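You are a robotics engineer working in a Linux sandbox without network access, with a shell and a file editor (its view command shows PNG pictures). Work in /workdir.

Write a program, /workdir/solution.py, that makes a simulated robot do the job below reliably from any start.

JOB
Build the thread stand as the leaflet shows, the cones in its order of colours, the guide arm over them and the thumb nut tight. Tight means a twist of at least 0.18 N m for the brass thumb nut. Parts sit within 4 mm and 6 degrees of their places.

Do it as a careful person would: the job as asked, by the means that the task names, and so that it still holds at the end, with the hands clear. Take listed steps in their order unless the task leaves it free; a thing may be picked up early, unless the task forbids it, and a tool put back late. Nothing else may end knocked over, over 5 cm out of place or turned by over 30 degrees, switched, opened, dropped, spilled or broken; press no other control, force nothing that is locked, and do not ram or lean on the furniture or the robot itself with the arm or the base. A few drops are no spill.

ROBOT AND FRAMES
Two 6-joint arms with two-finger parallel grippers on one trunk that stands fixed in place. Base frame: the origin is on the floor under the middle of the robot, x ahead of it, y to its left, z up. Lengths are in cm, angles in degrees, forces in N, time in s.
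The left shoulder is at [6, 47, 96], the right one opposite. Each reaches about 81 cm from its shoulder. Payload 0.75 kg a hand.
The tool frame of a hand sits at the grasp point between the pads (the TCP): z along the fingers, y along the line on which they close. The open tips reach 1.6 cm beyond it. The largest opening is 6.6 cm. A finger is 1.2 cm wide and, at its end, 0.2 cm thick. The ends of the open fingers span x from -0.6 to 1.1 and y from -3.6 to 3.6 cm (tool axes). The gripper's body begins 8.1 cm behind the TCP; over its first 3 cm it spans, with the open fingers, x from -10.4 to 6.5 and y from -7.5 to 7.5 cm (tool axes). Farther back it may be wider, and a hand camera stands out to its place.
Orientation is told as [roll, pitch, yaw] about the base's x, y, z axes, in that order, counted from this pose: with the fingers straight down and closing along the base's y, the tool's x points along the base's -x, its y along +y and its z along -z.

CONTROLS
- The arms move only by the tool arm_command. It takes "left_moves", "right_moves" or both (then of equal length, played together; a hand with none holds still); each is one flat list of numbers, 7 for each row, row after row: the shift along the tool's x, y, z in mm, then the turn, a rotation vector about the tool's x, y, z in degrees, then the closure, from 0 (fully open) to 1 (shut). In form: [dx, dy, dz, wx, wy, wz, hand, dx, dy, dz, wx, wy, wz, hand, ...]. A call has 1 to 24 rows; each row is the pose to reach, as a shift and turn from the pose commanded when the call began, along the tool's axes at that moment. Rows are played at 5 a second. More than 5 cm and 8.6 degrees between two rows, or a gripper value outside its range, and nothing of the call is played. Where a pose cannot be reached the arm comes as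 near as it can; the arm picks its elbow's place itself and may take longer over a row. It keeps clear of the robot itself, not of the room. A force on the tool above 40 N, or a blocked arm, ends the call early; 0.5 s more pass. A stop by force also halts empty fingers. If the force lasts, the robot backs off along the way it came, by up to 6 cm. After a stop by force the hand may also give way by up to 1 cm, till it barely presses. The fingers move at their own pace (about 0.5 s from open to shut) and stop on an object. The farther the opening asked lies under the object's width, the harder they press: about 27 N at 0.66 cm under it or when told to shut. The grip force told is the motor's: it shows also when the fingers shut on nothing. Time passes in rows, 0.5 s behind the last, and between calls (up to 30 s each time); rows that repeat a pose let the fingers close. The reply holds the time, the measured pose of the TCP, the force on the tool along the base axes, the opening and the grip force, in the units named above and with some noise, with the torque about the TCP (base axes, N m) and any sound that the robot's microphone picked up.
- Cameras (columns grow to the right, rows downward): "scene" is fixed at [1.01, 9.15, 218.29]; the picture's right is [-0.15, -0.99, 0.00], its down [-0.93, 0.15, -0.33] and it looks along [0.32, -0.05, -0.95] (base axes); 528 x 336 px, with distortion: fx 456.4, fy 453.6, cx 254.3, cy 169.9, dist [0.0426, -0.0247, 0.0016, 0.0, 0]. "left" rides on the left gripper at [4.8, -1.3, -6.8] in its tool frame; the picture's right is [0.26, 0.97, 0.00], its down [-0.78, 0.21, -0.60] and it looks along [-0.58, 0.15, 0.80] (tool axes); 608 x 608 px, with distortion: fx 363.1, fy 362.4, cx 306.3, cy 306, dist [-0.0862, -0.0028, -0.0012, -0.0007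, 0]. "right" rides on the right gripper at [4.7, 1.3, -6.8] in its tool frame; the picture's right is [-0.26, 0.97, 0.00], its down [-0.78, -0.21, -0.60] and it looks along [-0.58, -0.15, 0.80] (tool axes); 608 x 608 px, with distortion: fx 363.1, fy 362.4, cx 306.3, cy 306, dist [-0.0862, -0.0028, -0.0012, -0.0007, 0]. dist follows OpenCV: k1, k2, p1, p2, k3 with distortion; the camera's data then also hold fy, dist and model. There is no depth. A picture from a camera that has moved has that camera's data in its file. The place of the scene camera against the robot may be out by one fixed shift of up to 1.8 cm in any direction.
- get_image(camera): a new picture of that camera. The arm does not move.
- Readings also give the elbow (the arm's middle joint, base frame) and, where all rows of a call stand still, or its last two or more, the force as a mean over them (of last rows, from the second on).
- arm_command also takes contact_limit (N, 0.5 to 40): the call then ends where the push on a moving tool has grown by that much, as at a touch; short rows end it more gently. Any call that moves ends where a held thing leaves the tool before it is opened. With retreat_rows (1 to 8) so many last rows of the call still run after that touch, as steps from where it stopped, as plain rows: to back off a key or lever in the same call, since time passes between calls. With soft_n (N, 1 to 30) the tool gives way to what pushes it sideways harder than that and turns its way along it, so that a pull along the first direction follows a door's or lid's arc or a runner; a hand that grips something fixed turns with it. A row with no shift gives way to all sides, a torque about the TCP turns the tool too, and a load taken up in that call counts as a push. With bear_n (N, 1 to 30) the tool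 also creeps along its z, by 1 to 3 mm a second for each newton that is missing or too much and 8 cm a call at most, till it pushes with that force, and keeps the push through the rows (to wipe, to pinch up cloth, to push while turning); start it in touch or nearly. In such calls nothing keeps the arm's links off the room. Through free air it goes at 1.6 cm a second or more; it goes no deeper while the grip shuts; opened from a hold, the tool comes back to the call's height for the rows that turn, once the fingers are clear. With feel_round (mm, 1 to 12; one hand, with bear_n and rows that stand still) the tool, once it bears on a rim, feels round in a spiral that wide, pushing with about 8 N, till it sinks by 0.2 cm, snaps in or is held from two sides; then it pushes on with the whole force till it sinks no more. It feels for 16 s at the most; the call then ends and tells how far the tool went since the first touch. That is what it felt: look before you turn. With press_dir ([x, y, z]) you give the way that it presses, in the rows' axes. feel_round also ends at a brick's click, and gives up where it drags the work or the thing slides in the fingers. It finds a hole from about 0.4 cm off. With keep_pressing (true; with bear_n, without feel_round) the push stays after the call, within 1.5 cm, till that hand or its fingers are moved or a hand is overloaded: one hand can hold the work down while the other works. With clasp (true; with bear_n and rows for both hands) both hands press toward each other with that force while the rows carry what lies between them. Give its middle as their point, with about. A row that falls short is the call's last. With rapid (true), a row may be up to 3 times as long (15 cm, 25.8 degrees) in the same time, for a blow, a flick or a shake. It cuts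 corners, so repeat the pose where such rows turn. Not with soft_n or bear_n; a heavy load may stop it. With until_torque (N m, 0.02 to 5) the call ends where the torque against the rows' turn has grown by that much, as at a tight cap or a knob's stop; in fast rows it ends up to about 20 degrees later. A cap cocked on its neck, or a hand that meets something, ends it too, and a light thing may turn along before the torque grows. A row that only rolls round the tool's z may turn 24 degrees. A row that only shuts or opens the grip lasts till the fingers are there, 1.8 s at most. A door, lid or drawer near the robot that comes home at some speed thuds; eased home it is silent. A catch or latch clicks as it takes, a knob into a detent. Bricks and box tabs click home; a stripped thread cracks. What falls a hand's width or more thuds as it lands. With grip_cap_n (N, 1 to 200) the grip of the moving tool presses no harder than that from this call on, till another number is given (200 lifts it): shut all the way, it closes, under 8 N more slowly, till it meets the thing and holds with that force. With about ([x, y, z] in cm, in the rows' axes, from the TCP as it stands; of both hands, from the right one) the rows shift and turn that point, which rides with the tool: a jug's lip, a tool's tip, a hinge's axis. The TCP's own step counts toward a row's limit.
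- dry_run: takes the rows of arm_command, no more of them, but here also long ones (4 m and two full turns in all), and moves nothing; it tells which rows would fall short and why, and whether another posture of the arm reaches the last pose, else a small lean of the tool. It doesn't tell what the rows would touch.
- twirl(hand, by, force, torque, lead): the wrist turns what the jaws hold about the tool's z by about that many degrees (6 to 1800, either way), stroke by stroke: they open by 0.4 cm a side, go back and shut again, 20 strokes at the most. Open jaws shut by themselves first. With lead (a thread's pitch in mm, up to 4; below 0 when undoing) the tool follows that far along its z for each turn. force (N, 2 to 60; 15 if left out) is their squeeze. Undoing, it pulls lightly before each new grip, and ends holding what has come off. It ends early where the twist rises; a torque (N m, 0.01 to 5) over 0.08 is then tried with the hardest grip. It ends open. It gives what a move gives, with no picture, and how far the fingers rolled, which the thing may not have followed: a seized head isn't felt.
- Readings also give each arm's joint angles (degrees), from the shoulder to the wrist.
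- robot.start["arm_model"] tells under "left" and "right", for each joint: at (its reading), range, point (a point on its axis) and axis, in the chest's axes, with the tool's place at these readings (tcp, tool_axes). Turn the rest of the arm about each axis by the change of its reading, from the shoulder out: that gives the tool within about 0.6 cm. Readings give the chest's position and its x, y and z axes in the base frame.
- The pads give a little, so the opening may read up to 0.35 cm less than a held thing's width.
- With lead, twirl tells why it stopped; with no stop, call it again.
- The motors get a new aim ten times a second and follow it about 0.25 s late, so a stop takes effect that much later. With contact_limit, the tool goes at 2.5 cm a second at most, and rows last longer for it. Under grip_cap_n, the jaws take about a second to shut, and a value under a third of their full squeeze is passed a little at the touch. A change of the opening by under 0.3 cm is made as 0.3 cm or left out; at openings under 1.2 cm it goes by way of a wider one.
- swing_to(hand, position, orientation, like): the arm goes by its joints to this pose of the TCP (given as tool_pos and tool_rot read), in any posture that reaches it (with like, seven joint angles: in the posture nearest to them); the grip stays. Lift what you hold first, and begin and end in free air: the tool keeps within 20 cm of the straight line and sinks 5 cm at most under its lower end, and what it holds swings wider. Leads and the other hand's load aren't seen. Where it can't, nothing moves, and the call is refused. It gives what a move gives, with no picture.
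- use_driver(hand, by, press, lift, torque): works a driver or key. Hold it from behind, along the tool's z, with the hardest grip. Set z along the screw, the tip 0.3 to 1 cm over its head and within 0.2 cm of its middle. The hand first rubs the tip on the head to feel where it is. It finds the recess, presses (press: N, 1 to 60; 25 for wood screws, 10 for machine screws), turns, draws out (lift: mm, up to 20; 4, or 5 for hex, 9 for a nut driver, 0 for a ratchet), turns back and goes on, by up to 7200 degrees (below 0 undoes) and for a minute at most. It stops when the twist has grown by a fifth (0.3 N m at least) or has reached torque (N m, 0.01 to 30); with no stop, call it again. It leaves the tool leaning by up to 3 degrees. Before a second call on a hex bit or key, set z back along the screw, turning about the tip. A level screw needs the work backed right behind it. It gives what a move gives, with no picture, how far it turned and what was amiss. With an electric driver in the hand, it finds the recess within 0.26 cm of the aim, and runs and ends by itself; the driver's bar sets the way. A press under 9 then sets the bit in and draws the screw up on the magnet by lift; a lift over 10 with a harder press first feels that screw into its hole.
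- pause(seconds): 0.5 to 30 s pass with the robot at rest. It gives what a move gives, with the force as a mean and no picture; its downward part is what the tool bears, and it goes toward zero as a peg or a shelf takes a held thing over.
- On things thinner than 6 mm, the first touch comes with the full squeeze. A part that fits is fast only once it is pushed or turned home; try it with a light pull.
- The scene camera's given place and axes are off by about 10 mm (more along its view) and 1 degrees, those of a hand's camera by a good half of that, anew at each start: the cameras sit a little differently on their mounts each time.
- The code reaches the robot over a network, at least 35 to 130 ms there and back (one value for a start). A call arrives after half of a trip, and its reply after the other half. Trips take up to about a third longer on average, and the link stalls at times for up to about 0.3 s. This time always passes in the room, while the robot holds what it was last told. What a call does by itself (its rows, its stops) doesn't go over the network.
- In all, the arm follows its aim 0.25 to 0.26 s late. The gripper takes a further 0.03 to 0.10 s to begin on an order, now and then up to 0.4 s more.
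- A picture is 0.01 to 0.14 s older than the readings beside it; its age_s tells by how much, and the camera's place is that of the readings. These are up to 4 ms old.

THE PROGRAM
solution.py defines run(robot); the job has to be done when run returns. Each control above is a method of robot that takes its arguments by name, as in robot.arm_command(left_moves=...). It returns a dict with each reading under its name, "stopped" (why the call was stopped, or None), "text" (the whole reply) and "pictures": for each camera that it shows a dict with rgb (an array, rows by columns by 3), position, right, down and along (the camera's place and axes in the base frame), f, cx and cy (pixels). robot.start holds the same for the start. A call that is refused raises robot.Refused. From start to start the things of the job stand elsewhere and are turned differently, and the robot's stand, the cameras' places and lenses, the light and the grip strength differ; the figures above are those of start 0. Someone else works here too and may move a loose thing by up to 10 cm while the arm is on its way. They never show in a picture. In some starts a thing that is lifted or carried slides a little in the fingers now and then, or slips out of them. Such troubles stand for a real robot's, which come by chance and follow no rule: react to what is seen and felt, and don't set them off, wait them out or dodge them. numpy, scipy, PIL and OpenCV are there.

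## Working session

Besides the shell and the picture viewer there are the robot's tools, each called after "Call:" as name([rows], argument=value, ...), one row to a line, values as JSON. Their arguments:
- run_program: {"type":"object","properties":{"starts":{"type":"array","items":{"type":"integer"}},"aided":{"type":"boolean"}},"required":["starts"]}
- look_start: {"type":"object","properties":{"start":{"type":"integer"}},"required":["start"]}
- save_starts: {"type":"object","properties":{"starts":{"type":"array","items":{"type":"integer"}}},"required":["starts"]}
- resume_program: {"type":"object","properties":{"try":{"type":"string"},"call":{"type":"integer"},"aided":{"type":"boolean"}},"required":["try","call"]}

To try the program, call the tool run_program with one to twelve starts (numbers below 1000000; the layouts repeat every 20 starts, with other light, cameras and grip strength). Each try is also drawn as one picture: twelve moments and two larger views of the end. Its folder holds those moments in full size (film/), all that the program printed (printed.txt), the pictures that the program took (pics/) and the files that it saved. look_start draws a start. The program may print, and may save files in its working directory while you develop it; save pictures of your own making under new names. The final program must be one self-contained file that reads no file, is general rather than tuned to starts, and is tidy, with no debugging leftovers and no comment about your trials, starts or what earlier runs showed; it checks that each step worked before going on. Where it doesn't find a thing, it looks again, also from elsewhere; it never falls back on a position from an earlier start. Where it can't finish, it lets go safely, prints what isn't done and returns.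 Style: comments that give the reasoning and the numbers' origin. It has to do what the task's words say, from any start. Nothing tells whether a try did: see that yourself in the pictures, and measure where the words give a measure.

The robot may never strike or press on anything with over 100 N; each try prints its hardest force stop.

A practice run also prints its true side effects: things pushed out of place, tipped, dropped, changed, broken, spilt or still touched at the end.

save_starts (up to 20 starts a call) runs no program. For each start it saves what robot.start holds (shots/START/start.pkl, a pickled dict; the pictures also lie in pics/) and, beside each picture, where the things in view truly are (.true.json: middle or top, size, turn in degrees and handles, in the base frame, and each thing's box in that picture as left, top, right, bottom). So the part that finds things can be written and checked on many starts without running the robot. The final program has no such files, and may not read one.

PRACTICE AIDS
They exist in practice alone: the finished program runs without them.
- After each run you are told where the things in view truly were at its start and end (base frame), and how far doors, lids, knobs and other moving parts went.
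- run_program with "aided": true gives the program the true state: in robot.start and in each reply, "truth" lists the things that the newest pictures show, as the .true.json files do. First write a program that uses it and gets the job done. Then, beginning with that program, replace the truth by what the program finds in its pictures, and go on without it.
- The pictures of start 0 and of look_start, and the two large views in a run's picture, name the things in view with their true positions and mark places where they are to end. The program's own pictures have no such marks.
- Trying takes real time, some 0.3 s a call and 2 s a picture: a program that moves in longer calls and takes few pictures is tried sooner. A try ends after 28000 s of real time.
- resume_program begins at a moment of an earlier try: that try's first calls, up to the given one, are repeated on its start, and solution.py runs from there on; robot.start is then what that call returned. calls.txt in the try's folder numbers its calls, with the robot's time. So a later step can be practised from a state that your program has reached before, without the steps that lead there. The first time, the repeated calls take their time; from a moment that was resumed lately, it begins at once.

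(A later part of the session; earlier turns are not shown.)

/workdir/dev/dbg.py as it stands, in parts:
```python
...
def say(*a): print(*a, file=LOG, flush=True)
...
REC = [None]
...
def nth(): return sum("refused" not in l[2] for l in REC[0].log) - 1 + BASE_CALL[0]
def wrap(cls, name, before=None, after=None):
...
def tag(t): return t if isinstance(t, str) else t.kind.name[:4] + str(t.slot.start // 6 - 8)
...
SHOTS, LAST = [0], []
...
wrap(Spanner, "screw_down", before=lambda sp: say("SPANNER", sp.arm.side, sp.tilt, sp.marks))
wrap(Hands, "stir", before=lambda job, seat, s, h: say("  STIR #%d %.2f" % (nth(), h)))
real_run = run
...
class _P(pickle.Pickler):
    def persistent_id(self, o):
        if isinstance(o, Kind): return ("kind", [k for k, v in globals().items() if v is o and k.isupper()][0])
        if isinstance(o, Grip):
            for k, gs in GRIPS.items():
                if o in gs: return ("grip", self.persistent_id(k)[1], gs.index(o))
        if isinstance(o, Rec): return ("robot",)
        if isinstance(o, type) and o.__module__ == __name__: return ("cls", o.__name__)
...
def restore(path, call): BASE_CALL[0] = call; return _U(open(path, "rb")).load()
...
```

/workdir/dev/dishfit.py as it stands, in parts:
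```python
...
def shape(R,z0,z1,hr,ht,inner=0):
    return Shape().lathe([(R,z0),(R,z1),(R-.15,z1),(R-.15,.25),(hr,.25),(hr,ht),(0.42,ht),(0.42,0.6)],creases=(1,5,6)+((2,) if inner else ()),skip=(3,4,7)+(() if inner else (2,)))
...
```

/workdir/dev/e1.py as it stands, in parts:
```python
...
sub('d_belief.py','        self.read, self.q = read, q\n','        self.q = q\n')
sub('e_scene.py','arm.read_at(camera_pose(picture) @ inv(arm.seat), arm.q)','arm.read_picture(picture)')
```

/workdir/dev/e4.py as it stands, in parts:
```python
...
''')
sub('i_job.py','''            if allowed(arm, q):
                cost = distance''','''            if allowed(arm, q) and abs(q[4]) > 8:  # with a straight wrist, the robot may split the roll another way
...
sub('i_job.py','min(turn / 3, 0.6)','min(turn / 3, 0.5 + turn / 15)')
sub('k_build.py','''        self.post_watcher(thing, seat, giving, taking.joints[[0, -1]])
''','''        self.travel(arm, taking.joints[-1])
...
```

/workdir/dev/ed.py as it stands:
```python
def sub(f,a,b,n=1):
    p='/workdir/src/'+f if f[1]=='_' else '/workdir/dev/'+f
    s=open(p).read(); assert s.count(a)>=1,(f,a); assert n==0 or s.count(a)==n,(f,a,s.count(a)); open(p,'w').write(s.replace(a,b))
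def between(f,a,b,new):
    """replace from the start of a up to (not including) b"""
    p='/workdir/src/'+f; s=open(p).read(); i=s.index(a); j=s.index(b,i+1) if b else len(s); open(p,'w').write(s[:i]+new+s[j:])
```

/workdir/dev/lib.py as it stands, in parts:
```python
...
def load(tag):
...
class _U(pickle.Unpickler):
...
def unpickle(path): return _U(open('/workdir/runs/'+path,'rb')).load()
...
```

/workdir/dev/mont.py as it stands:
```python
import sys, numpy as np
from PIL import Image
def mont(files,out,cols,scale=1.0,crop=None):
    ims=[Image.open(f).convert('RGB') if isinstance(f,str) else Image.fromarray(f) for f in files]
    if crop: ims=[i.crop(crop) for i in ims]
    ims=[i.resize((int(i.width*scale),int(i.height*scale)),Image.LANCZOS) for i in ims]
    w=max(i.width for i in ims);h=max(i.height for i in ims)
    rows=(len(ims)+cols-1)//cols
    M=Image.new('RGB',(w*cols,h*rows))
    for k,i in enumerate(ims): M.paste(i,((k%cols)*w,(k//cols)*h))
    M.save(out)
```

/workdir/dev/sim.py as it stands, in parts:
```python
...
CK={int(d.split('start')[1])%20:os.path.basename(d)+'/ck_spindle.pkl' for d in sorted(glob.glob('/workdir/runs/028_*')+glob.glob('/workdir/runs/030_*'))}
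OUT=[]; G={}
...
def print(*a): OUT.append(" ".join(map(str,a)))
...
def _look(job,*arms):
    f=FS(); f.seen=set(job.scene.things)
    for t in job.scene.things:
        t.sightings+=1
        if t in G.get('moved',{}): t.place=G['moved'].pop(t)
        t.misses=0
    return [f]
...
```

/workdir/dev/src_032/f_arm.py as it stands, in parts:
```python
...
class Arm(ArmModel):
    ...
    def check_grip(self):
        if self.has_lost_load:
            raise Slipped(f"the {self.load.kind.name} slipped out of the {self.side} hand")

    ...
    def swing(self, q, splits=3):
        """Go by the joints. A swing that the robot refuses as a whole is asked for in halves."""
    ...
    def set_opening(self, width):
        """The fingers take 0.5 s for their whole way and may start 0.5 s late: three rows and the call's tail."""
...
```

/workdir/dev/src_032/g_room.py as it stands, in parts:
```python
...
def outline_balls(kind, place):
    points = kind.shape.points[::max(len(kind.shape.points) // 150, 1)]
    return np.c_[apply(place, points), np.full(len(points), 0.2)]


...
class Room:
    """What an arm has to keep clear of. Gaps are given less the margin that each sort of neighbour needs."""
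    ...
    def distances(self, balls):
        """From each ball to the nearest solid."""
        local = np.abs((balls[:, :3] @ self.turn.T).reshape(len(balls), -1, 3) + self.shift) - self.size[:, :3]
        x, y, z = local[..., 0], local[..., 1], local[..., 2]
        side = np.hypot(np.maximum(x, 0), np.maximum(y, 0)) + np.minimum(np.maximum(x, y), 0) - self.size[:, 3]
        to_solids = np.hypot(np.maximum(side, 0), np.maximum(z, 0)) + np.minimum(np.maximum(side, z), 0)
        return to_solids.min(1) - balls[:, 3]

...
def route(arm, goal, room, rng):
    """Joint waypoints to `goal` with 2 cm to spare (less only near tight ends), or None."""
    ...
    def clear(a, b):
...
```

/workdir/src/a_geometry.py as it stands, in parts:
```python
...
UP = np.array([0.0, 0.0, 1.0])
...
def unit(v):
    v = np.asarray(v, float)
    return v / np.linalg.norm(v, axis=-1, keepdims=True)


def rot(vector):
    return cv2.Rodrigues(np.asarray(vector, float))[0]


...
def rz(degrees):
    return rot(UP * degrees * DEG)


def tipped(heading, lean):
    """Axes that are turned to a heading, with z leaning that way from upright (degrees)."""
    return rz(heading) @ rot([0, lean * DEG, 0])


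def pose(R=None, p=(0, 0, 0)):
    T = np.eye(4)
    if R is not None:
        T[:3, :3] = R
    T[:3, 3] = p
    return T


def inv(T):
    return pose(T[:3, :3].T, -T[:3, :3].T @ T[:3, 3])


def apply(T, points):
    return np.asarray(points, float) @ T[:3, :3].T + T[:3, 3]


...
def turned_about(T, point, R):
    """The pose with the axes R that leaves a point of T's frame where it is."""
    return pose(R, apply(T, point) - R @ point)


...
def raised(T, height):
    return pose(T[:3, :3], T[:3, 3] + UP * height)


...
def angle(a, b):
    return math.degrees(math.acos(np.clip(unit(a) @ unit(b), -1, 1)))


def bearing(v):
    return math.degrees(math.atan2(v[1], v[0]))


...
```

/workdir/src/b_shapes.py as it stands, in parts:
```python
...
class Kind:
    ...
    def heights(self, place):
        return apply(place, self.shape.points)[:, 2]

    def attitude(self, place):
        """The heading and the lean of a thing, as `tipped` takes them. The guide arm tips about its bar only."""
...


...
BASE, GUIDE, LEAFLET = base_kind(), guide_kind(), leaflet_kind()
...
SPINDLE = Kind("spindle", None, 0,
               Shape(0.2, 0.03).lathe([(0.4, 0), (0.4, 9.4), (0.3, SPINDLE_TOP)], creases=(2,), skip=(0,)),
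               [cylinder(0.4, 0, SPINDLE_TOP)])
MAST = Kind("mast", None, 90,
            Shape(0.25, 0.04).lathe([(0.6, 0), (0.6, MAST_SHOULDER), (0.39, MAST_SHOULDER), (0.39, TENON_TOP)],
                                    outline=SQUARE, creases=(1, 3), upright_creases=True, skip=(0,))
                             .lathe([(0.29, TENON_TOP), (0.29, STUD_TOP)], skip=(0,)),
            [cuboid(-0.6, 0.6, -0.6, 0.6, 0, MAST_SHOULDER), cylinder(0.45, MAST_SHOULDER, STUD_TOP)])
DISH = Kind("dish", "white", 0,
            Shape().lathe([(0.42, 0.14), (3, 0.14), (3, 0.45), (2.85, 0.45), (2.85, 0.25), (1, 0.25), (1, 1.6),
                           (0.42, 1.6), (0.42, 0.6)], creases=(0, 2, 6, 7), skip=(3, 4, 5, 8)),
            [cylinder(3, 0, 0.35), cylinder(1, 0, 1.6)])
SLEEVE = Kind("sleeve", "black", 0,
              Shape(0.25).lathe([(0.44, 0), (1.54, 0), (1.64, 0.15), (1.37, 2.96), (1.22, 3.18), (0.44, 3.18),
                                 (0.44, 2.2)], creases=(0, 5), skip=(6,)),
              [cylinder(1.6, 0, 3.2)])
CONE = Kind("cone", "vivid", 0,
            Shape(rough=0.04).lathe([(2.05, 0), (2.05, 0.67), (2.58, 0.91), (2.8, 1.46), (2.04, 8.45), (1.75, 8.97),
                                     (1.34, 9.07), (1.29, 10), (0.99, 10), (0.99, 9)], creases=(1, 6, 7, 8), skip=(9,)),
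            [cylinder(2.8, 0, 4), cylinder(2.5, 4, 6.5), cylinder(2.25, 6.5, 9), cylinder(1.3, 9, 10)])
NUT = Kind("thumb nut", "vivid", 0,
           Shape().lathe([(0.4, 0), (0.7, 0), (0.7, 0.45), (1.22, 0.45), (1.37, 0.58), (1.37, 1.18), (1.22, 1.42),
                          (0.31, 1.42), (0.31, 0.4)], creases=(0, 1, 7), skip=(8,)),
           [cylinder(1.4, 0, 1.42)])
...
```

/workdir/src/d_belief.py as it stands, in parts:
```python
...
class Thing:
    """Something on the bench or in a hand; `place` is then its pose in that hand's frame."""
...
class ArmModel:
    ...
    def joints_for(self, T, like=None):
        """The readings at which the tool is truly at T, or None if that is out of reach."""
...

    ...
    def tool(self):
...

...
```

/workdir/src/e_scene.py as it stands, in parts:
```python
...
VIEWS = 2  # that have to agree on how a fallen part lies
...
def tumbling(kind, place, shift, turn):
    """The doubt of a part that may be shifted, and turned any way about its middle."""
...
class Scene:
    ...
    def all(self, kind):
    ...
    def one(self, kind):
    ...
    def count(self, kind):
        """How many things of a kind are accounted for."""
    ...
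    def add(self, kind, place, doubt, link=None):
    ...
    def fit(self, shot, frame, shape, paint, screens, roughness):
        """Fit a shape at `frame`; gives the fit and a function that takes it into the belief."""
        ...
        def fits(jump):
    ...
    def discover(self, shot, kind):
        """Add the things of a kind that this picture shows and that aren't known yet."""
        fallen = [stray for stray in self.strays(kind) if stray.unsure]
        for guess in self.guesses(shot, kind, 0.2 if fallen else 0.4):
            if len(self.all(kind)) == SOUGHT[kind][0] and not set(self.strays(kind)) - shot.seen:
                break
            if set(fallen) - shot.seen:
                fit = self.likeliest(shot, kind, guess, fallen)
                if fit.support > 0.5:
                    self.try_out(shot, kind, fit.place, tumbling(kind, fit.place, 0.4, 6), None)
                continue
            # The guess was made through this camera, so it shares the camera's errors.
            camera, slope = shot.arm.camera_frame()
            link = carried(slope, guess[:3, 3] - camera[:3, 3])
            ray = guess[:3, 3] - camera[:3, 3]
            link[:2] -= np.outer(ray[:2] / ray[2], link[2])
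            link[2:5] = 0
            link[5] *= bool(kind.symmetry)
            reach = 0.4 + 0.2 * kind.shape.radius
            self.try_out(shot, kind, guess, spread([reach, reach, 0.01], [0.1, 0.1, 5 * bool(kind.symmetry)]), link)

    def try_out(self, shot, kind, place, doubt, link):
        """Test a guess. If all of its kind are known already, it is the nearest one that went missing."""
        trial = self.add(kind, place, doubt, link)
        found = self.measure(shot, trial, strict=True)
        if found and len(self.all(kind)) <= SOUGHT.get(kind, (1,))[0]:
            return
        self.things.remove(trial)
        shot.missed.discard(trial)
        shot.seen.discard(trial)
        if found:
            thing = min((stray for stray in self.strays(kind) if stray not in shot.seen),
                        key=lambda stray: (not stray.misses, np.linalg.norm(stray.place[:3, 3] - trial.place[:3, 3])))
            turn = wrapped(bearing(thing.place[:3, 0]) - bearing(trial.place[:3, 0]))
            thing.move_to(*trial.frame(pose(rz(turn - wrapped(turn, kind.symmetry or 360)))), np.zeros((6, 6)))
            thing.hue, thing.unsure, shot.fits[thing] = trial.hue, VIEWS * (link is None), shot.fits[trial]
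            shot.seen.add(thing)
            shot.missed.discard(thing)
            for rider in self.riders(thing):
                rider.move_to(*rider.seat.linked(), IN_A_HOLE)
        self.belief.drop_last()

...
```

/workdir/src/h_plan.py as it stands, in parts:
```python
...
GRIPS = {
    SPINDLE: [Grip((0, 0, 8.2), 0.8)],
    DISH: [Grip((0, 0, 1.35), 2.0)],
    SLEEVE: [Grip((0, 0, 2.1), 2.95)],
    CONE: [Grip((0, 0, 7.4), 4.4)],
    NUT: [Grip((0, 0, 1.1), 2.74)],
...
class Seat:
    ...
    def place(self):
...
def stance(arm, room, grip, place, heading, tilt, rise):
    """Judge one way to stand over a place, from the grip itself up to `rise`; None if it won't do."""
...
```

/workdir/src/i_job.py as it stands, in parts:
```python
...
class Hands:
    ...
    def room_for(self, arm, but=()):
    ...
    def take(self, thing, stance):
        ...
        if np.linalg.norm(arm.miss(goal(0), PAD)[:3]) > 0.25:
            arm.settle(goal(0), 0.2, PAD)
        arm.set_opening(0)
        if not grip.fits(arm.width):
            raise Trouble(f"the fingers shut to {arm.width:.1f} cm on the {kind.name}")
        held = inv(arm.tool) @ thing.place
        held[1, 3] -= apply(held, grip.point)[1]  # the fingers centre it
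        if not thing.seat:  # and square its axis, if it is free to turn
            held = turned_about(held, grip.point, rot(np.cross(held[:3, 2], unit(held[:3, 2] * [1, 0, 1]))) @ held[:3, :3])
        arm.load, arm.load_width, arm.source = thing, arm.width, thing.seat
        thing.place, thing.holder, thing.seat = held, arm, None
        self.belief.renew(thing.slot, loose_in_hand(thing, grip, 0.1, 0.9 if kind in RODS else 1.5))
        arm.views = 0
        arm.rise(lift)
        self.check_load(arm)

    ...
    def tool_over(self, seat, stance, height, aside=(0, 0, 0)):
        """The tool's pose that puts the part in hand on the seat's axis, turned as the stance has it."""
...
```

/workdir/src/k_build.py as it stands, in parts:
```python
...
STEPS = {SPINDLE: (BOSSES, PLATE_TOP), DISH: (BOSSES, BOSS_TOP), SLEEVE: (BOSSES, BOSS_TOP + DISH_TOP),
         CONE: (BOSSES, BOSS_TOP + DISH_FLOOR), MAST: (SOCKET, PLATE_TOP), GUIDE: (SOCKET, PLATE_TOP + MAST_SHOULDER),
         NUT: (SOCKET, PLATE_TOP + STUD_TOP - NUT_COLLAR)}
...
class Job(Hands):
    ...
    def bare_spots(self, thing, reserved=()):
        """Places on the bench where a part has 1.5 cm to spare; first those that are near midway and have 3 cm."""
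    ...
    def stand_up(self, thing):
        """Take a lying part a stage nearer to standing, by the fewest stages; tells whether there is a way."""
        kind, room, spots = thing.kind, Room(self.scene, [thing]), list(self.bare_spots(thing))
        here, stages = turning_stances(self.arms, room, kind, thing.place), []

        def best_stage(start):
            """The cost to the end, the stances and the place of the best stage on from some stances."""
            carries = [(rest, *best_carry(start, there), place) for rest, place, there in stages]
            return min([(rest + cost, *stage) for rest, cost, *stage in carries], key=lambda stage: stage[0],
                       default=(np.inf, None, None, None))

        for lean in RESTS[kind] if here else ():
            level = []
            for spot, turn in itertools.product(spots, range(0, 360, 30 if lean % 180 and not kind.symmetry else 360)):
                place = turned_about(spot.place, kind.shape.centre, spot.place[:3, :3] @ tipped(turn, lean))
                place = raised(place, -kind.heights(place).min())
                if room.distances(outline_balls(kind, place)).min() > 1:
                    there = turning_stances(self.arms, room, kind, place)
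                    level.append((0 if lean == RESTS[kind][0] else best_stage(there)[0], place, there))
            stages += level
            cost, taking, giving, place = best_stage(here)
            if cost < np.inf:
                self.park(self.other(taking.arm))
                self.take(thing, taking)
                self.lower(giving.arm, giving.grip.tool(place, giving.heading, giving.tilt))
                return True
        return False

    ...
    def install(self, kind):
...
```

```bash
cd /workdir/dev; cat > /tmp/e.py <<'EOF'
from ed import *
sub('i_job.py','''            held = turned_about(held, grip.point, rot(np.cross(held[:3, 2], unit(held[:3, 2] * [1, 0, 1]))) @ held[:3, :3])
''','''            axis = held[:3, 2]
            held = turned_about(held, grip.point, rot(np.cross(axis, unit(axis * [1, 0, 1]))) @ held[:3, :3])
''')
sub('e_scene.py','''tumbling(kind, fit.place, 0.4, 6), None)
                continue''','''tumbling(kind, fit.place, 0.4, 6), unsure=VIEWS)
                continue''')
sub('e_scene.py','''    def try_out(self, shot, kind, place, doubt, link):''','''    def try_out(self, shot, kind, place, doubt, link=None, unsure=0):''')
sub('e_scene.py','''        trial = self.add(kind, place, doubt, link)
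''','''        trial = self.add(kind, place, doubt, link)
        trial.unsure = unsure
''')
sub('e_scene.py','trial.hue, VIEWS * (link is None), shot','trial.hue, unsure, shot')
EOF
./py /tmp/e.py; sed -n 40,80p lib.py; cat > sim2.py <<'EOF'
"""Planner-only: a part lies anywhere in some attitude. usage: sim2.py KIND n [layouts]"""
from sim import *
import sim as S, copy
Thing.unsure=0
def _look2(job,*arms):
    for t in job.scene.things:
        if t.unsure:
            t.unsure=0
            if t.lean<(60 if t.kind is DISH else 12): t.place=pose(rz(bearing(t.place[:3,0])),[*t.place[:2,3],0 if t.place[2,3]<.6 or t.kind is DISH else t.place[2,3]])
    return S._look(job,*arms)
Hands.look=_look2
_lower=Hands.lower
def lower(job,arm,tool):
    t=arm.load; _lower(job,arm,tool); print('->%.0f@%s%s'%(t.lean,t.place[:2,3].round(),arm.side[0]))
Hands.lower=lower
kind=globals()[sys.argv[1]]; N=int(sys.argv[2]); lib.SPARE_TRIES=5; res=[]
ATT={NUT:(90,180,180,41),GUIDE:(-174,),SLEEVE:(95.5,180),CONE:(96,),DISH:(150,180)}[kind]
for layout in list(map(int,sys.argv[3:])) or range(20):
    job0,=unpickle(CK[layout]); G.update(rng=np.random.default_rng(layout),takes=0,worst=0,moved={},n=-1)
    for k in STEPS:
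        if k is kind: break
        job0.install(k)
    blob=dumps((job0,))
    for i in range(N):
        job,=loads(blob); rng=np.random.default_rng(1000*layout+i); t=job.scene.all(kind)[rng.integers(len(job.scene.all(kind)))]; base=job.scene.one(BASE).place
        while True:
            s=rng.uniform(); xy=(s*t.place+(1-s)*base)[:2,3]+rng.normal(0,7,2); lean=rng.choice(ATT)
            p=pose(tipped(rng.uniform(0,360),lean),[*xy,0]); p=raised(p,-kind.heights(p).min()); room=Room(job.scene,[t])
            if apply(p,kind.shape.points)[:,0].min()<24.5: continue
            if room.distances(outline_balls(kind,p)).min()>-.15: break
            p=raised(p,1.05)
            if kind in(NUT,SLEEVE) and -3<apply(inv(base),t.middle*0+p[:3,3])[0]<5 and abs(apply(inv(base),p[:3,3])[1])<13 and room.distances(outline_balls(kind,p)).min()>-.2: break
        t.place=p; OUT.clear(); t0=time.process_time(); G.update(takes=0,worst=0); ok='ok  '
        try: job.install(kind)
        except Trouble as e: ok='FAIL'
        msgs=[m for i,m in enumerate(OUT) if m not in OUT[:i]]; res.append(ok)
        sys.stdout.write('%s L%d.%d lean %.0f at %s rel %s aim %.0f spare %.1f takes %d worst %.1f cpu %.0f | %s\n'%(ok,layout,i,lean,p[:3,3].round(),apply(inv(base),p[:3,3])[:2].round(),kind.attitude(p)[0],room.distances(outline_balls(kind,p)).min(),G['takes'],G['worst'],time.process_time()-t0,'; '.join(msgs)[:200])); sys.stdout.flush()
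sys.stdout.write('%d of %d\n'%(res.count('ok  '),len(res)))
EOF
```

```text
        out.append((k,pose(R,c)))
        if k is MAST: out+=[(BASE,pose(None,c+[-5.5,34.5,-.6])),(RACK,pose(None,c+[0,7,-.6]))]
    return out
class _U(pickle.Unpickler):
    def persistent_load(self,p): return None if p[0]=='robot' else GRIPS[globals()[p[1]]][p[2]] if p[0]=='grip' else globals()[p[1]]
def unpickle(path): return _U(open('/workdir/runs/'+path,'rb')).load()
def brief(st): return ' '.join('%s%d/h%.0f:%.1f'%(k[0].side[0],k[2],o.heading,o.cost) for k,o in st.items())
```

```bash
cd /workdir/dev; cat >> lib.py <<'EOF'
import io
class _P(pickle.Pickler):
    def persistent_id(self,o):
        if isinstance(o,Kind): return ('kind',[k for k,v in globals().items() if v is o and k.isupper()][0])
        if isinstance(o,Grip):
            for k,gs in GRIPS.items():
                if o in gs: return ('grip',self.persistent_id(k)[1],gs.index(o))
def dumps(o):
    f=io.BytesIO(); _P(f).dump(o); return f.getvalue()
def loads(b): return _U(io.BytesIO(b)).load()
Thing.unsure=0
EOF
sed -i 's/^from sim import \*/from sim import *\nfrom lib import dumps, loads/' sim2.py; cat py; (time ./py sim2.py NUT 5 0 1 2 3 > /tmp/s1.txt 2>&1) 2>&1 | grep real & (./py sim2.py NUT 5 5 7 15 19 > /tmp/s2.txt 2>&1); wait; cat /tmp/s1.txt /tmp/s2.txt
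```

```text
#!/bin/bash
cd /workdir/dev; OMP_NUM_THREADS=1 OPENBLAS_NUM_THREADS=1 PYTHONPATH=/workdir/dev:$PYTHONPATH python "$@"
Still running in the background as job /tmp/bash_jobs.1000/c361999bbe34 (pid 21360).
```

```bash
cat /tmp/s1.txt /tmp/s2.txt
```

```text
FAIL L0.0 lean 90 at [48. -2.  1.] rel [-6. -2.] aim -67 spare 0.6 takes 0 worst 0.0 cpu 11 | the thumb nut lies where no hand can stand it up
ok   L0.1 lean 41 at [47. -0.  0.] rel [-7.  0.] aim -162 spare 2.7 takes 2 worst 1.8 cpu 9 | ->0@[37. -5.]r
ok   L0.2 lean 180 at [49. -6.  1.] rel [-6. -5.] aim -144 spare 0.4 takes 3 worst 1.7 cpu 33 | ->90@[ 36. -14.]r; ->0@[ 36. -13.]r
ok   L0.3 lean 41 at [36.  2.  0.] rel [-19.   2.] aim 34 spare 12.7 takes 2 worst 1.8 cpu 10 | ->0@[37. -5.]l
ok   L0.4 lean 41 at [45.  2.  0.] rel [-9.  3.] aim -141 spare 4.4 takes 2 worst 1.7 cpu 11 | ->0@[ 36. -13.]r
ok   L1.0 lean 90 at [36.  4.  1.] rel [-9.  9.] aim -170 spare 5.0 takes 2 worst 1.3 cpu 15 | ->0@[35.  6.]l
ok   L1.1 lean 41 at [ 37. -16.   0.] rel [ -8. -11.] aim 27 spare 1.9 takes 3 worst 1.3 cpu 35 | ->90@[ 30. -12.]r; ->0@[31. -5.]r
ok   L1.2 lean 180 at [29.  2.  1.] rel [-16.   7.] aim 121 spare 10.2 takes 3 worst 1.8 cpu 38 | ->90@[ 30. -10.]r; ->0@[ 30. -11.]r
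ok   L1.3 lean 180 at [ 27. -21.   1.] rel [-17. -16.] aim 31 spare 12.0 takes 3 worst 1.0 cpu 39 | ->90@[ 30. -12.]r; ->0@[31. -5.]r
ok   L1.4 lean 180 at [ 35. -11.   1.] rel [-9. -6.] aim 99 spare 3.8 takes 3 worst 1.6 cpu 38 | ->90@[ 30. -10.]r; ->0@[ 30. -11.]r
ok   L2.0 lean 180 at [33.  9.  1.] rel [-16.  14.] aim 108 spare 11.0 takes 3 worst 1.5 cpu 37 | ->90@[33. -9.]l; ->0@[ 36. -14.]r
ok   L2.1 lean 90 at [36.  9.  1.] rel [-14.  14.] aim 156 spare 9.6 takes 2 worst 1.6 cpu 13 | ->0@[36.  5.]l
ok   L2.2 lean 180 at [30.  0.  1.] rel [-20.   5.] aim -111 spare 14.4 takes 3 worst 1.6 cpu 35 | ->90@[ 36. -14.]r; ->0@[ 36. -14.]r
ok   L2.3 lean 41 at [38. -1.  0.] rel [-12.   4.] aim 70 spare 5.9 takes 2 worst 1.0 cpu 11 | ->0@[36. -5.]l
ok   L2.4 lean 41 at [47.  2.  2.] rel [-3.  7.] aim -162 spare -0.1 takes 2 worst 3.3 cpu 13 | ->0@[32.  0.]r
ok   L5.0 lean 90 at [27. -0.  1.] rel [-17.  -5.] aim 64 spare 11.4 takes 2 worst 1.4 cpu 12 | ->0@[30.  4.]l
ok   L5.1 lean 180 at [38.  1.  1.] rel [-6. -4.] aim 44 spare 0.5 takes 3 worst 1.4 cpu 41 | ->90@[28. 17.]l; ->0@[30.  4.]l
ok   L5.2 lean 180 at [35.  1.  1.] rel [-9. -4.] aim 107 spare 3.6 takes 3 worst 1.3 cpu 39 | ->90@[28. 17.]l; ->0@[30.  4.]l
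ok   L5.3 lean 90 at [39.  0.  1.] rel [-5. -4.] aim 152 spare 0.5 takes 2 worst 4.7 cpu 12 | ->0@[29. 17.]l
ok   L5.4 lean 90 at [31.  2.  1.] rel [-13.  -3.] aim 24 spare 7.3 takes 3 worst 1.2 cpu 44 | ->90@[30.  3.]l; ->0@[29. 17.]l
FAIL L7.0 lean 90 at [ 40. -10.   1.] rel [-4. -5.] aim -155 spare 0.2 takes 0 worst 0.0 cpu 11 | the thumb nut lies where no hand can stand it up
FAIL L7.1 lean 90 at [ 39. -11.   1.] rel [-6. -7.] aim 67 spare -0.1 takes 0 worst 0.0 cpu 13 | the thumb nut lies where no hand can stand it up
ok   L7.2 lean 180 at [ 32. -17.   1.] rel [-13. -12.] aim 27 spare 7.5 takes 3 worst 1.4 cpu 40 | ->90@[ 29. -11.]r; ->0@[ 29. -12.]r
ok   L7.3 lean 90 at [ 33. -14.   1.] rel [-12.  -9.] aim 21 spare 6.4 takes 3 worst 1.0 cpu 39 | ->90@[ 28. -13.]r; ->0@[ 29. -12.]r
ok   L7.4 lean 41 at [ 31. -19.   0.] rel [-14. -15.] aim 148 spare 9.5 takes 2 worst 0.6 cpu 14 | ->0@[36.  6.]r
ok   L15.0 lean 180 at [ 42. -16.   1.] rel [-8. -6.] aim 162 spare 2.2 takes 3 worst 1.4 cpu 31 | ->90@[ 34. -15.]r; ->0@[ 34. -16.]r
ok   L15.1 lean 41 at [ 37. -36.   0.] rel [-13. -25.] aim -138 spare 13.6 takes 2 worst 1.0 cpu 11 | ->0@[ 34. -16.]r
ok   L15.2 lean 41 at [ 40. -35.   0.] rel [ -9. -25.] aim 46 spare 10.5 takes 2 worst 0.4 cpu 16 | ->0@[38.  0.]r
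ok   L15.3 lean 90 at [ 37. -20.   1.] rel [-12. -10.] aim 157 spare 7.6 takes 2 worst 1.2 cpu 12 | ->0@[ 38. -19.]r
ok   L15.4 lean 180 at [ 41. -29.   1.] rel [ -9. -19.] aim 79 spare 5.8 takes 3 worst 1.5 cpu 37 | ->90@[ 34. -15.]r; ->0@[ 34. -16.]r
```

```bash
kill -- -$(cat /tmp/bash_jobs.1000/c361999bbe34/pid); cd /workdir/dev; cat > /tmp/e.py <<'EOF'
from ed import *
sub('k_build.py','''        kind, room, spots = thing.kind, Room(self.scene, [thing]), list(self.bare_spots(thing))
''','''        kind, room = thing.kind, Room(self.scene, [thing])
        spots = list(itertools.islice(self.bare_spots(thing), None if kind.symmetry else 4))
''')
sub('dbg.py','''                if o in gs: return ("grip", self.persistent_id(k)[1], gs.index(o))
''','''                if o in gs: return ("grip", self.persistent_id(k)[1], gs.index(o))
''')
sub('dbg.py','''wrap(Hands, "stir",''','''Thing.unsure = 0
def truth_of(t):
    key = {NUT: "nut", GUIDE: "guide", SLEEVE: "sleeve", CONE: "overlock", DISH: "dish", SPINDLE: "spindle", MAST: "mast"}[t.kind]
    for n, k, r in REC[0].log[::-1][:6]:
        c = [x for x in r.get("truth") or [] if key in x["name"]]
        if c:
            x = min(c, key=lambda x: np.linalg.norm(np.array(x["centre"]) - UP * 74 - t.middle))
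            return "TRUE %s tilt %s yaw %s" % (np.array(x["centre"]) - UP * 74, x.get("tilt"), x.get("yaw"))
wrap(Scene, "review", after=lambda sc, r, shot, t: say("  REVIEW o%d" % (SHOTS[0] + 1), tag(t), "unsure", t.unsure, "seen", t in shot.seen, t.middle, "att %.0f %.0f" % t.kind.attitude(t.place), "sup %.2f con %.2f" % (shot.fits[t].support, shot.fits[t].contrast), truth_of(t)))
wrap(Job, "stand_up", before=lambda job, t: say("STANDUP #%d" % nth(), tag(t), t.middle, "att %.0f %.0f" % t.kind.attitude(t.place), "cpu %.0f" % time.process_time()), after=lambda job, r, t: say("  stood", r))
wrap(Hands, "lower", before=lambda job, arm, tool: say("LOWER #%d" % nth(), tool[:3, 3], "fingers", tool[:3, 2], "lean %.0f" % angle((tool @ arm.load.place)[:3, 2], UP)))
wrap(Hands, "stir",''')
EOF
./py /tmp/e.py; cat > m11.py <<'EOF'
def dropper(kinds, count, seed):
    """Drops parts on purpose, somewhere on the way to their seats."""
    left, rng, real_put = {k: count for k in kinds}, np.random.default_rng(seed), Hands.put
    def put(job, seat, stance):
        arm = stance.arm; k = arm.load.kind
        if seat.parent and left.get(k):
            left[k] -= 1
            goal = arm.joints_for(job.tool_over(seat, stance, seat.entry + 2))
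            path = [arm.q] + route(arm, goal, job.room_for(arm), job.rng)
            s = rng.uniform(0.1, 0.6) * (len(path) - 1); i = int(s)
            for q in path[1:i + 1] + [path[i] + (s - i) * (path[i + 1] - path[i])]: arm.swing(q)
            say("DROP #%d" % nth(), tag(arm.load), arm.load.middle)
            arm.set_opening(arm.grip.width + 0.6); arm.set_opening(0); arm.check_grip()
        return real_put(job, seat, stance)
    Hands.put = put
EOF
cat m11.py > m12.py; cat >> m12.py <<'EOF'
def main(robot):
    job, = restore("/workdir/runs/033_start202/ck_nut.pkl", 540)
    dropper([NUT], 5, 0); globals()["SPARE_TRIES"] = 30
    job.install(NUT)
EOF
./mk.sh m12; grep CHECKPOINT ../runs/033_start202/dbg.txt
```

```text
CHECKPOINT spindle call 32
CHECKPOINT dish call 141
CHECKPOINT sleeve call 253
CHECKPOINT cone call 365
CHECKPOINT mast call 453
CHECKPOINT arm call 490
CHECKPOINT nut call 540
```

Call:
resume_program(try="033_start202", call=540, aided=true)

```text
start 202: the program ran to its end; ended at 1780 s after 669 calls; force stops 0; side effects: none; picture: runs/038_start202/film.png
truly, at the start (base frame, cm): spindle middle [55.0, -25.0, 79.3], turned -90.0 degrees; cone dish middle [35.6, 16.0, 74.8], turned -105.0 degrees; tapered sleeve middle [37.7, 8.3, 75.6], turned 40.0 degrees; overlock cone middle [51.6, 27.2, 79.0], turned -91.0 degrees; spindle middle [55.0, -29.5, 79.3], turned -90.0 degrees; cone dish middle [45.8, 11.8, 74.8], turned 36.0 degrees; tapered sleeve middle [42.7, -2.4, 75.6], turned -169.0 degrees; overlock cone middle [65.9, 26.5, 79.0], turned -68.0 degrees; spindle middle [55.0, -34.0, 79.3], turned -90.0 degrees; cone dish middle [55.1, 14.7, 74.8], turned -84.0 degrees; tapered sleeve middle [35.4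, -19.3, 75.6], turned -134.0 degrees; overlock cone middle [42.1, 26.3, 79.0], turned -7.0 degrees; square mast middle [55.0, -39.5, 85.6], turned -90.0 degrees; thread guide arm middle [44.9, -27.7, 74.9], turned -84.0 degrees; brass thumb nut middle [37.1, 0.1, 74.7], turned -61.0 degrees
truly, at the end (base frame, cm): cone dish middle [49.6, -14.5, 78.0], turned -146.0 degrees; overlock cone middle [49.4, 4.5, 82.5], turned -113.0 degrees; cone dish middle [49.6, -5.0, 78.0], turned 27.0 degrees; overlock cone middle [49.7, -5.0, 82.5], turned -116.0 degrees; cone dish middle [49.6, 4.5, 78.0], turned -97.0 degrees; overlock cone middle [49.6, -14.4, 82.5], turned -32.0 degrees; square mast middle [55.4, -5.0, 86.0], turned -90.0 degrees; thread guide arm middle [52.5, -5.0, 94.8], turned -90.0 degrees
#559 the thumb nut slipped out of the right hand
#609 the thumb nut slipped out of the right hand
#618 no thumb nut is to be found for the open seats
#633 the left arm doesn't reach there
#648 the left arm doesn't reach there
#677 the left arm doesn't reach there
#698 the left arm doesn't reach there
#712 the left arm doesn't reach there
#732 the left arm doesn't reach there
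#747 the left arm doesn't reach there
#762 the left arm doesn't reach there
#783 the left arm doesn't reach there
#798 the left arm doesn't reach there
#817 the left arm doesn't reach there
#831 the left arm doesn't reach there
#847 the left arm doesn't reach there
#867 the left arm doesn't reach there
#882 the left arm doesn't reach there
#901 the left arm doesn't reach there
#916 the left arm doesn't reach there
#931 the left arm doesn't reach there
#950 the left arm doesn't reach there
#965 the left arm doesn't reach there
#983 the left arm doesn't reach there
#998 the left arm doesn't reach there
#1014 the left arm doesn't reach there
#1033 the left arm doesn't reach there
#1047 the left arm doesn't reach there
#1081 no thumb nut is to be found for the open seats
#1096 the left arm doesn't reach there
#1096 CRASH Trouble('too many tries have failed') persist:2677 < install:2686 < main:2911 < run:2863
```

```bash
cd /workdir; grep -E "DROP|LOSE|REVIEW|STANDUP|stood|LOWER|TAKE|PUT|TROUBLE|MOVED|STOPPED|SOUND" runs/038_start202/dbg.txt | cut -c1-190 | head -70
```

```text
TAKE #545 thum10 [37.12  0.28  0.01] right tilt 28 heading 44 grip [0.  0.  1.1] cost 0.7 cpu 3
DROP #557 thum10 [41.41 -8.07 25.47]
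SOUND ['heard: thud']
LOSE thum10 [41.54 -7.97 25.09]
MOVED thum10 [41.54 -7.97  0.  ] [41.45 -3.45  1.15]
MOVED thum10 [41.45 -3.45  1.15] [41.04 -3.68  1.52]
  REVIEW o6 thum10 unsure 1 seen True [40.45 -3.25  1.55] att 143 91 sup 0.76 con 1.00 TRUE [40.6 -3.4  1.4] tilt 90 yaw -127.0
  REVIEW o7 thum10 unsure 0 seen True [40.55 -3.27  1.4 ] att 143 90 sup 0.75 con 1.00 TRUE [40.6 -3.4  1.4] tilt 90 yaw -127.0
STANDUP #567 thum10 [40.55 -3.27  1.4 ] att 143 90 cpu 15
TAKE #568 thum10 [41.11 -3.7   1.41] right tilt -41.0 heading 143 grip [0.   0.   1.05] cost 1.3 cpu 21
LOWER #578 [ 32.13 -10.07   1.96] fingers [ 0.38  0.65 -0.66] lean 0
  stood True
MOVED thum10 [32.19 -9.8  -0.15] [32.18 -9.99  0.13]
  REVIEW o12 thum10 unsure 1 seen True [32.23 -9.94  0.8 ] att 84 1 sup 0.77 con 1.00 TRUE [ 32.4 -10.    0.7] tilt 0 yaw -170.0
  REVIEW o13 thum10 unsure 0 seen True [32.26 -9.87  0.71] att 88 0 sup 0.76 con 1.00 TRUE [ 32.4 -10.    0.7] tilt 0 yaw -170.0
TAKE #593 thum10 [32.26 -9.87 -0.  ] right tilt 36 heading 80 grip [0.  0.  1.1] cost 1.2 cpu 31
DROP #607 thum10 [31.84 -6.63 15.49]
SOUND ['heard: thud, thud, thud, thud']
LOSE thum10 [31.79 -6.39 15.09]
MOVED thum10 [31.79 -6.39  0.  ] [30.46 57.48  0.04]
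  REVIEW o19 thum10 unsure 2 seen False [31.17 57.48  0.04] att -0 90 sup 0.14 con 0.00 TRUE [ 15.1  14.9 -68.7] tilt 0 yaw 160.0
  REVIEW o20 thum10 unsure 2 seen False [31.17 57.48  0.04] att -0 90 sup 0.17 con -0.00 TRUE [ 15.1  14.9 -68.7] tilt 0 yaw 160.0
TROUBLE in travel 633 Trouble the left arm doesn't reach there
TROUBLE in travel 648 Trouble the left arm doesn't reach there
TROUBLE in swing 651 Refusal swing_to was refused: it found no way there; nothing moved
TROUBLE in swing 654 Refusal swing_to was refused: it found no way there; nothing moved
TROUBLE in swing 656 Refusal swing_to was refused: it found no way there; nothing moved
TROUBLE in swing 656 Refusal swing_to was refused: it found no way there; nothing moved
TROUBLE in swing 658 Refusal swing_to was refused: it found no way there; nothing moved
TROUBLE in swing 658 Refusal swing_to was refused: it found no way there; nothing moved
TROUBLE in swing 663 Refusal swing_to was refused: it found no way there; nothing moved
TROUBLE in swing 664 Refusal swing_to was refused: it found no way there; nothing moved
TROUBLE in travel 677 Trouble the left arm doesn't reach there
TROUBLE in swing 680 Refusal swing_to was refused: it found no way there; nothing moved
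TROUBLE in swing 683 Refusal swing_to was refused: it found no way there; nothing moved
TROUBLE in travel 698 Trouble the left arm doesn't reach there
TROUBLE in travel 712 Trouble the left arm doesn't reach there
TROUBLE in swing 717 Refusal swing_to was refused: it found no way there; nothing moved
TROUBLE in swing 719 Refusal swing_to was refused: it found no way there; nothing moved
TROUBLE in travel 732 Trouble the left arm doesn't reach there
TROUBLE in travel 747 Trouble the left arm doesn't reach there
TROUBLE in travel 762 Trouble the left arm doesn't reach there
TROUBLE in swing 765 Refusal swing_to was refused: it found no way there; nothing moved
TROUBLE in swing 768 Refusal swing_to was refused: it found no way there; nothing moved
TROUBLE in travel 783 Trouble the left arm doesn't reach there
TROUBLE in travel 798 Trouble the left arm doesn't reach there
TROUBLE in swing 803 Refusal swing_to was refused: it found no way there; nothing moved
TROUBLE in swing 805 Refusal swing_to was refused: it found no way there; nothing moved
TROUBLE in travel 817 Trouble the left arm doesn't reach there
TROUBLE in travel 831 Trouble the left arm doesn't reach there
TROUBLE in travel 847 Trouble the left arm doesn't reach there
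TROUBLE in swing 850 Refusal swing_to was refused: it found no way there; nothing moved
TROUBLE in swing 853 Refusal swing_to was refused: it found no way there; nothing moved
TROUBLE in travel 867 Trouble the left arm doesn't reach there
TROUBLE in travel 882 Trouble the left arm doesn't reach there
TROUBLE in swing 887 Refusal swing_to was refused: it found no way there; nothing moved
TROUBLE in swing 889 Refusal swing_to was refused: it found no way there; nothing moved
TROUBLE in travel 901 Trouble the left arm doesn't reach there
TROUBLE in travel 916 Trouble the left arm doesn't reach there
TROUBLE in travel 931 Trouble the left arm doesn't reach there
TROUBLE in swing 934 Refusal swing_to was refused: it found no way there; nothing moved
TROUBLE in swing 936 Refusal swing_to was refused: it found no way there; nothing moved
TROUBLE in travel 950 Trouble the left arm doesn't reach there
TROUBLE in travel 965 Trouble the left arm doesn't reach there
TROUBLE in swing 970 Refusal swing_to was refused: it found no way there; nothing moved
TROUBLE in swing 971 Refusal swing_to was refused: it found no way there; nothing moved
TROUBLE in travel 983 Trouble the left arm doesn't reach there
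TROUBLE in travel 998 Trouble the left arm doesn't reach there
TROUBLE in travel 1014 Trouble the left arm doesn't reach there
TROUBLE in swing 1017 Refusal swing_to was refused: it found no way there; nothing moved
```

View /workdir/runs/038_start202/film.png

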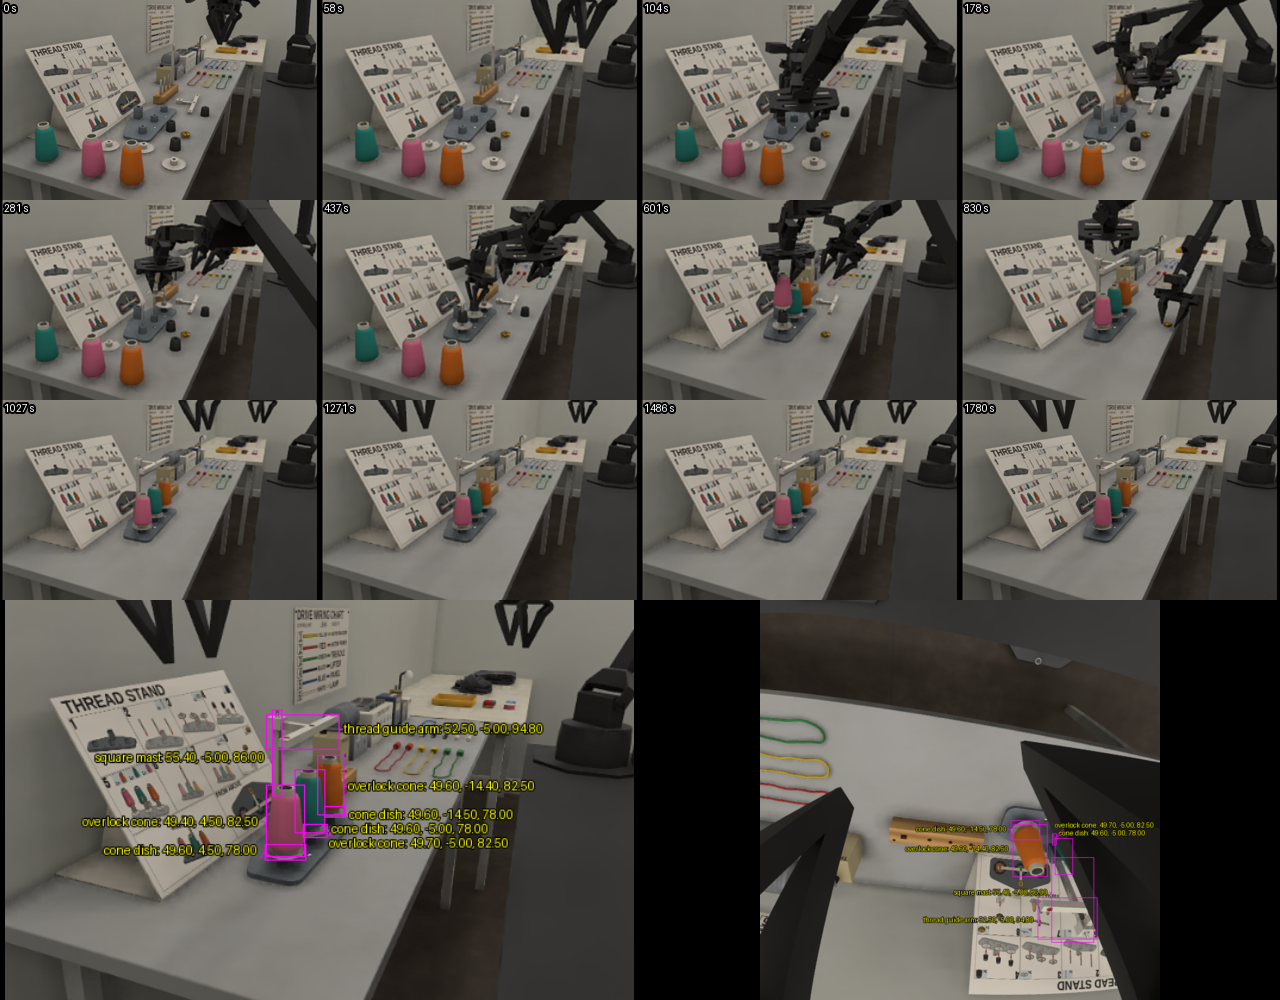

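```bash
cd /workdir; awk '/DROP #607/{f=1} f' runs/038_start202/dbg.txt | cut -c1-170 | head -64; python - <<'EOF'
import cv2,numpy as np
ims=[cv2.imread('/workdir/runs/038_start202/o%03d.jpg'%n) for n in (17,18,19,20,21,22)]
cv2.imwrite('/workdir/v/a.png',cv2.resize(np.vstack([np.hstack(ims[:3]),np.hstack(ims[3:])]),None,fx=.75,fy=.75))
EOF
```

```text
DROP #607 thum10 [31.84 -6.63 15.49]
SOUND ['heard: thud, thud, thud, thud']
   #608 open r 3.3 t840 F[-0.4, -0.3, -4.2] M[0.01, -0.15, -0.13] w3.33 g0
   #609 open r 0.0 t841 F[2.1, 1.2, -3.0] M[-0.09, 0.1, 0.16] w0.00 g23
PRINT #609 the thumb nut slipped out of the right hand
   #609 open l 6.6 t841 F[-2.6, 1.6, 0.5] M[0.03, 0.04, -0.01] w6.58 g0
LOSE thum10 [31.79 -6.39 15.09]
   #610 open r 4.2 t843 F[3.5, 3.0, -2.5] M[-0.01, 0.12, 0.16] w4.26 g0
   #611 swing r [ 38.  11. 119.  30.  42. -92.] miss [ 0.1   0.02 -0.18  0.   -0.29  0.05]
   #612 open r 6.6 t845 F[4.0, 3.4, -4.3] M[0.09, -0.15, -0.11] w6.55 g0
MOVED thum10 [31.79 -6.39  0.  ] [30.46 57.48  0.04]
    o18 r 
   #614 swing l [  2.   2. 113.  -0.  30. -10.] miss [ 0.21  0.08 -0.28  0.06  0.13  0.11]
   #615 swing l [-33.   1. 161. -64.  -8.  48.] miss [-0.05 -0.02 -0.12  0.82 -0.16 -0.85]
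   #615 open l 6.6 t852 F[5.7, 4.2, -2.8] M[0.11, 0.21, 0.05] w6.58 g0
  REVIEW o19 thum10 unsure 2 seen False [31.17 57.48  0.04] att -0 90 sup 0.14 con 0.00 TRUE [ 15.1  14.9 -68.7] tilt 0 yaw 160.0
    o19 l -thum10 0.14/0.00/13/0.9
   #617 swing l [-11.   1. 160.  85. -10. -52.] miss [-0.09  0.06 -0.18  1.76 -0.05 -1.76]
   #617 open l 6.6 t861 F[-6.6, 0.1, 2.4] M[-0.06, 0.01, -0.07] w6.58 g0
  REVIEW o20 thum10 unsure 2 seen False [31.17 57.48  0.04] att -0 90 sup 0.17 con -0.00 TRUE [ 15.1  14.9 -68.7] tilt 0 yaw 160.0
    o20 l -thum10 0.17/-0.00/12/0.4
PRINT #618 no thumb nut is to be found for the open seats
   #618 open l 6.6 t861 F[-6.6, 0.1, 2.4] M[-0.06, 0.01, -0.07] w6.58 g0
   #618 open r 6.6 t861 F[2.8, 3.1, -2.4] M[0.04, -0.05, -0.03] w6.55 g0
   #619 swing l [ -67.    2.  135.   31.   59. -133.] miss [-0.02  0.07  0.11  0.6  -0.04  0.02]
   #619 open l 6.6 t867 F[-1.9, -5.3, -0.4] M[0.17, -0.04, 0.12] w6.58 g0
    o21 l -thum10 0.23/0.00/7/1.4 -guid13 0.47/-0.02/1/0.4
   #621 swing l [ 21.  -8. 147. -28.  48. 116.] miss [-0.   -0.1  -0.09  0.34  0.18 -0.3 ]
   #621 open l 6.6 t874 F[7.5, -1.8, -2.0] M[0.11, 0.2, 0.06] w6.58 g0
    o22 l -thum10 0.10/0.00/6/0.4
   #623 swing r [ 41. -30. 114.  -2.  93.  11.] miss [-0.21  0.11  0.54  0.07 -0.31  0.04]
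   #623 open l 6.6 t879 F[5.2, -1.7, -1.6] M[0.06, 0.09, 0.09] w6.58 g0
   #624 swing l [ 50.  33.  38.  12. 117.  45.] miss [-0.06 -0.5   0.74 -0.02 -0.34  0.4 ]
    o23 l 
   #626 swing l [54. 13. 79. -8. 76. 47.] miss [-0.15  0.09 -0.16  0.44  0.24 -0.17]
    o24 l 
   #628 swing l [ 44. -11. 102.   5.  85.   6.] miss [ 0.15  0.05 -0.22 -0.23  0.04  0.57]
    o25 l 
   #630 swing l [ 30.   1.  82.  13. 108.  39.] miss [ 0.14  0.03  0.1  -0.14 -0.08 -0.21]
    o26 l -thum10 0.16/0.00/4/0.3
   #632 swing l [ 19.  26.  47.   8. 113.  22.] miss [ 0.05 -0.18  0.27  0.27  0.14  0.47]
    o27 l -thum10 0.10/0.00/4/0.2
TROUBLE in travel 633 Trouble the left arm doesn't reach there
PRINT #633 the left arm doesn't reach there
   #633 open l 6.6 t897 F[-14.7, 4.4, -9.2] M[-0.16, -0.16, 0.06] w6.58 g0
   #633 open r 6.6 t897 F[1.5, 0.5, -1.7] M[0.07, -0.04, 0.03] w6.55 g0
   #634 swing l [ 14.   8. 127. -20.  60. 130.] miss [ 0.1   0.01 -0.21  0.26  0.17 -0.33]
   #634 open l 6.6 t900 F[7.6, -3.6, -3.6] M[0.03, 0.19, 0.07] w6.58 g0
    o28 l -thum10 0.14/0.00/6/0.7
   #636 swing l [-20. -21. 146.   5.  53.   6.] miss [ 0.35 -0.04 -0.08 -0.24  0.14  0.85]
   #636 open l 6.6 t907 F[7.1, 2.1, 0.2] M[-0.04, 0.2, -0.02] w6.58 g0
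    o29 l -thum10 0.10/0.00/7/0.3
   #638 swing r [ 41. -30. 114.  -2.  93.  11.] miss [-0.04  0.23 -0.04 -0.16 -0.11 -0.03]
   #638 open l 6.6 t909 F[6.4, -0.1, -0.3] M[-0.02, 0.14, -0.04] w6.58 g0
   #639 swing l [ 50.  33.  38.  12. 117.  45.] miss [-0.18  0.31 -0.54 -0.15  0.35 -0.29]
    o30 l 
   #641 swing l [54. 13. 79. -8. 76. 47.] miss [-0.21 -0.   -0.12  0.43  0.36 -0.4 ]
    o31 l 
   #643 swing l [ 44. -11. 102.   5.  85.   6.] miss [ 0.09  0.09 -0.17 -0.08  0.02  0.39]
    o32 l 
   #645 swing l [ 30.   1.  82.  13. 108.  39.] miss [ 0.16 -0.16  0.25 -0.16 -0.15 -0.18]
    o33 l -thum10 0.13/0.00/4/0.5
   #647 swing l [ 19.  26.  47.   8. 113.  22.] miss [ 0.08 -0.3   0.46  0.19 -0.09  0.31]
    o34 l -thum10 0.08/0.00/4/0.3
```

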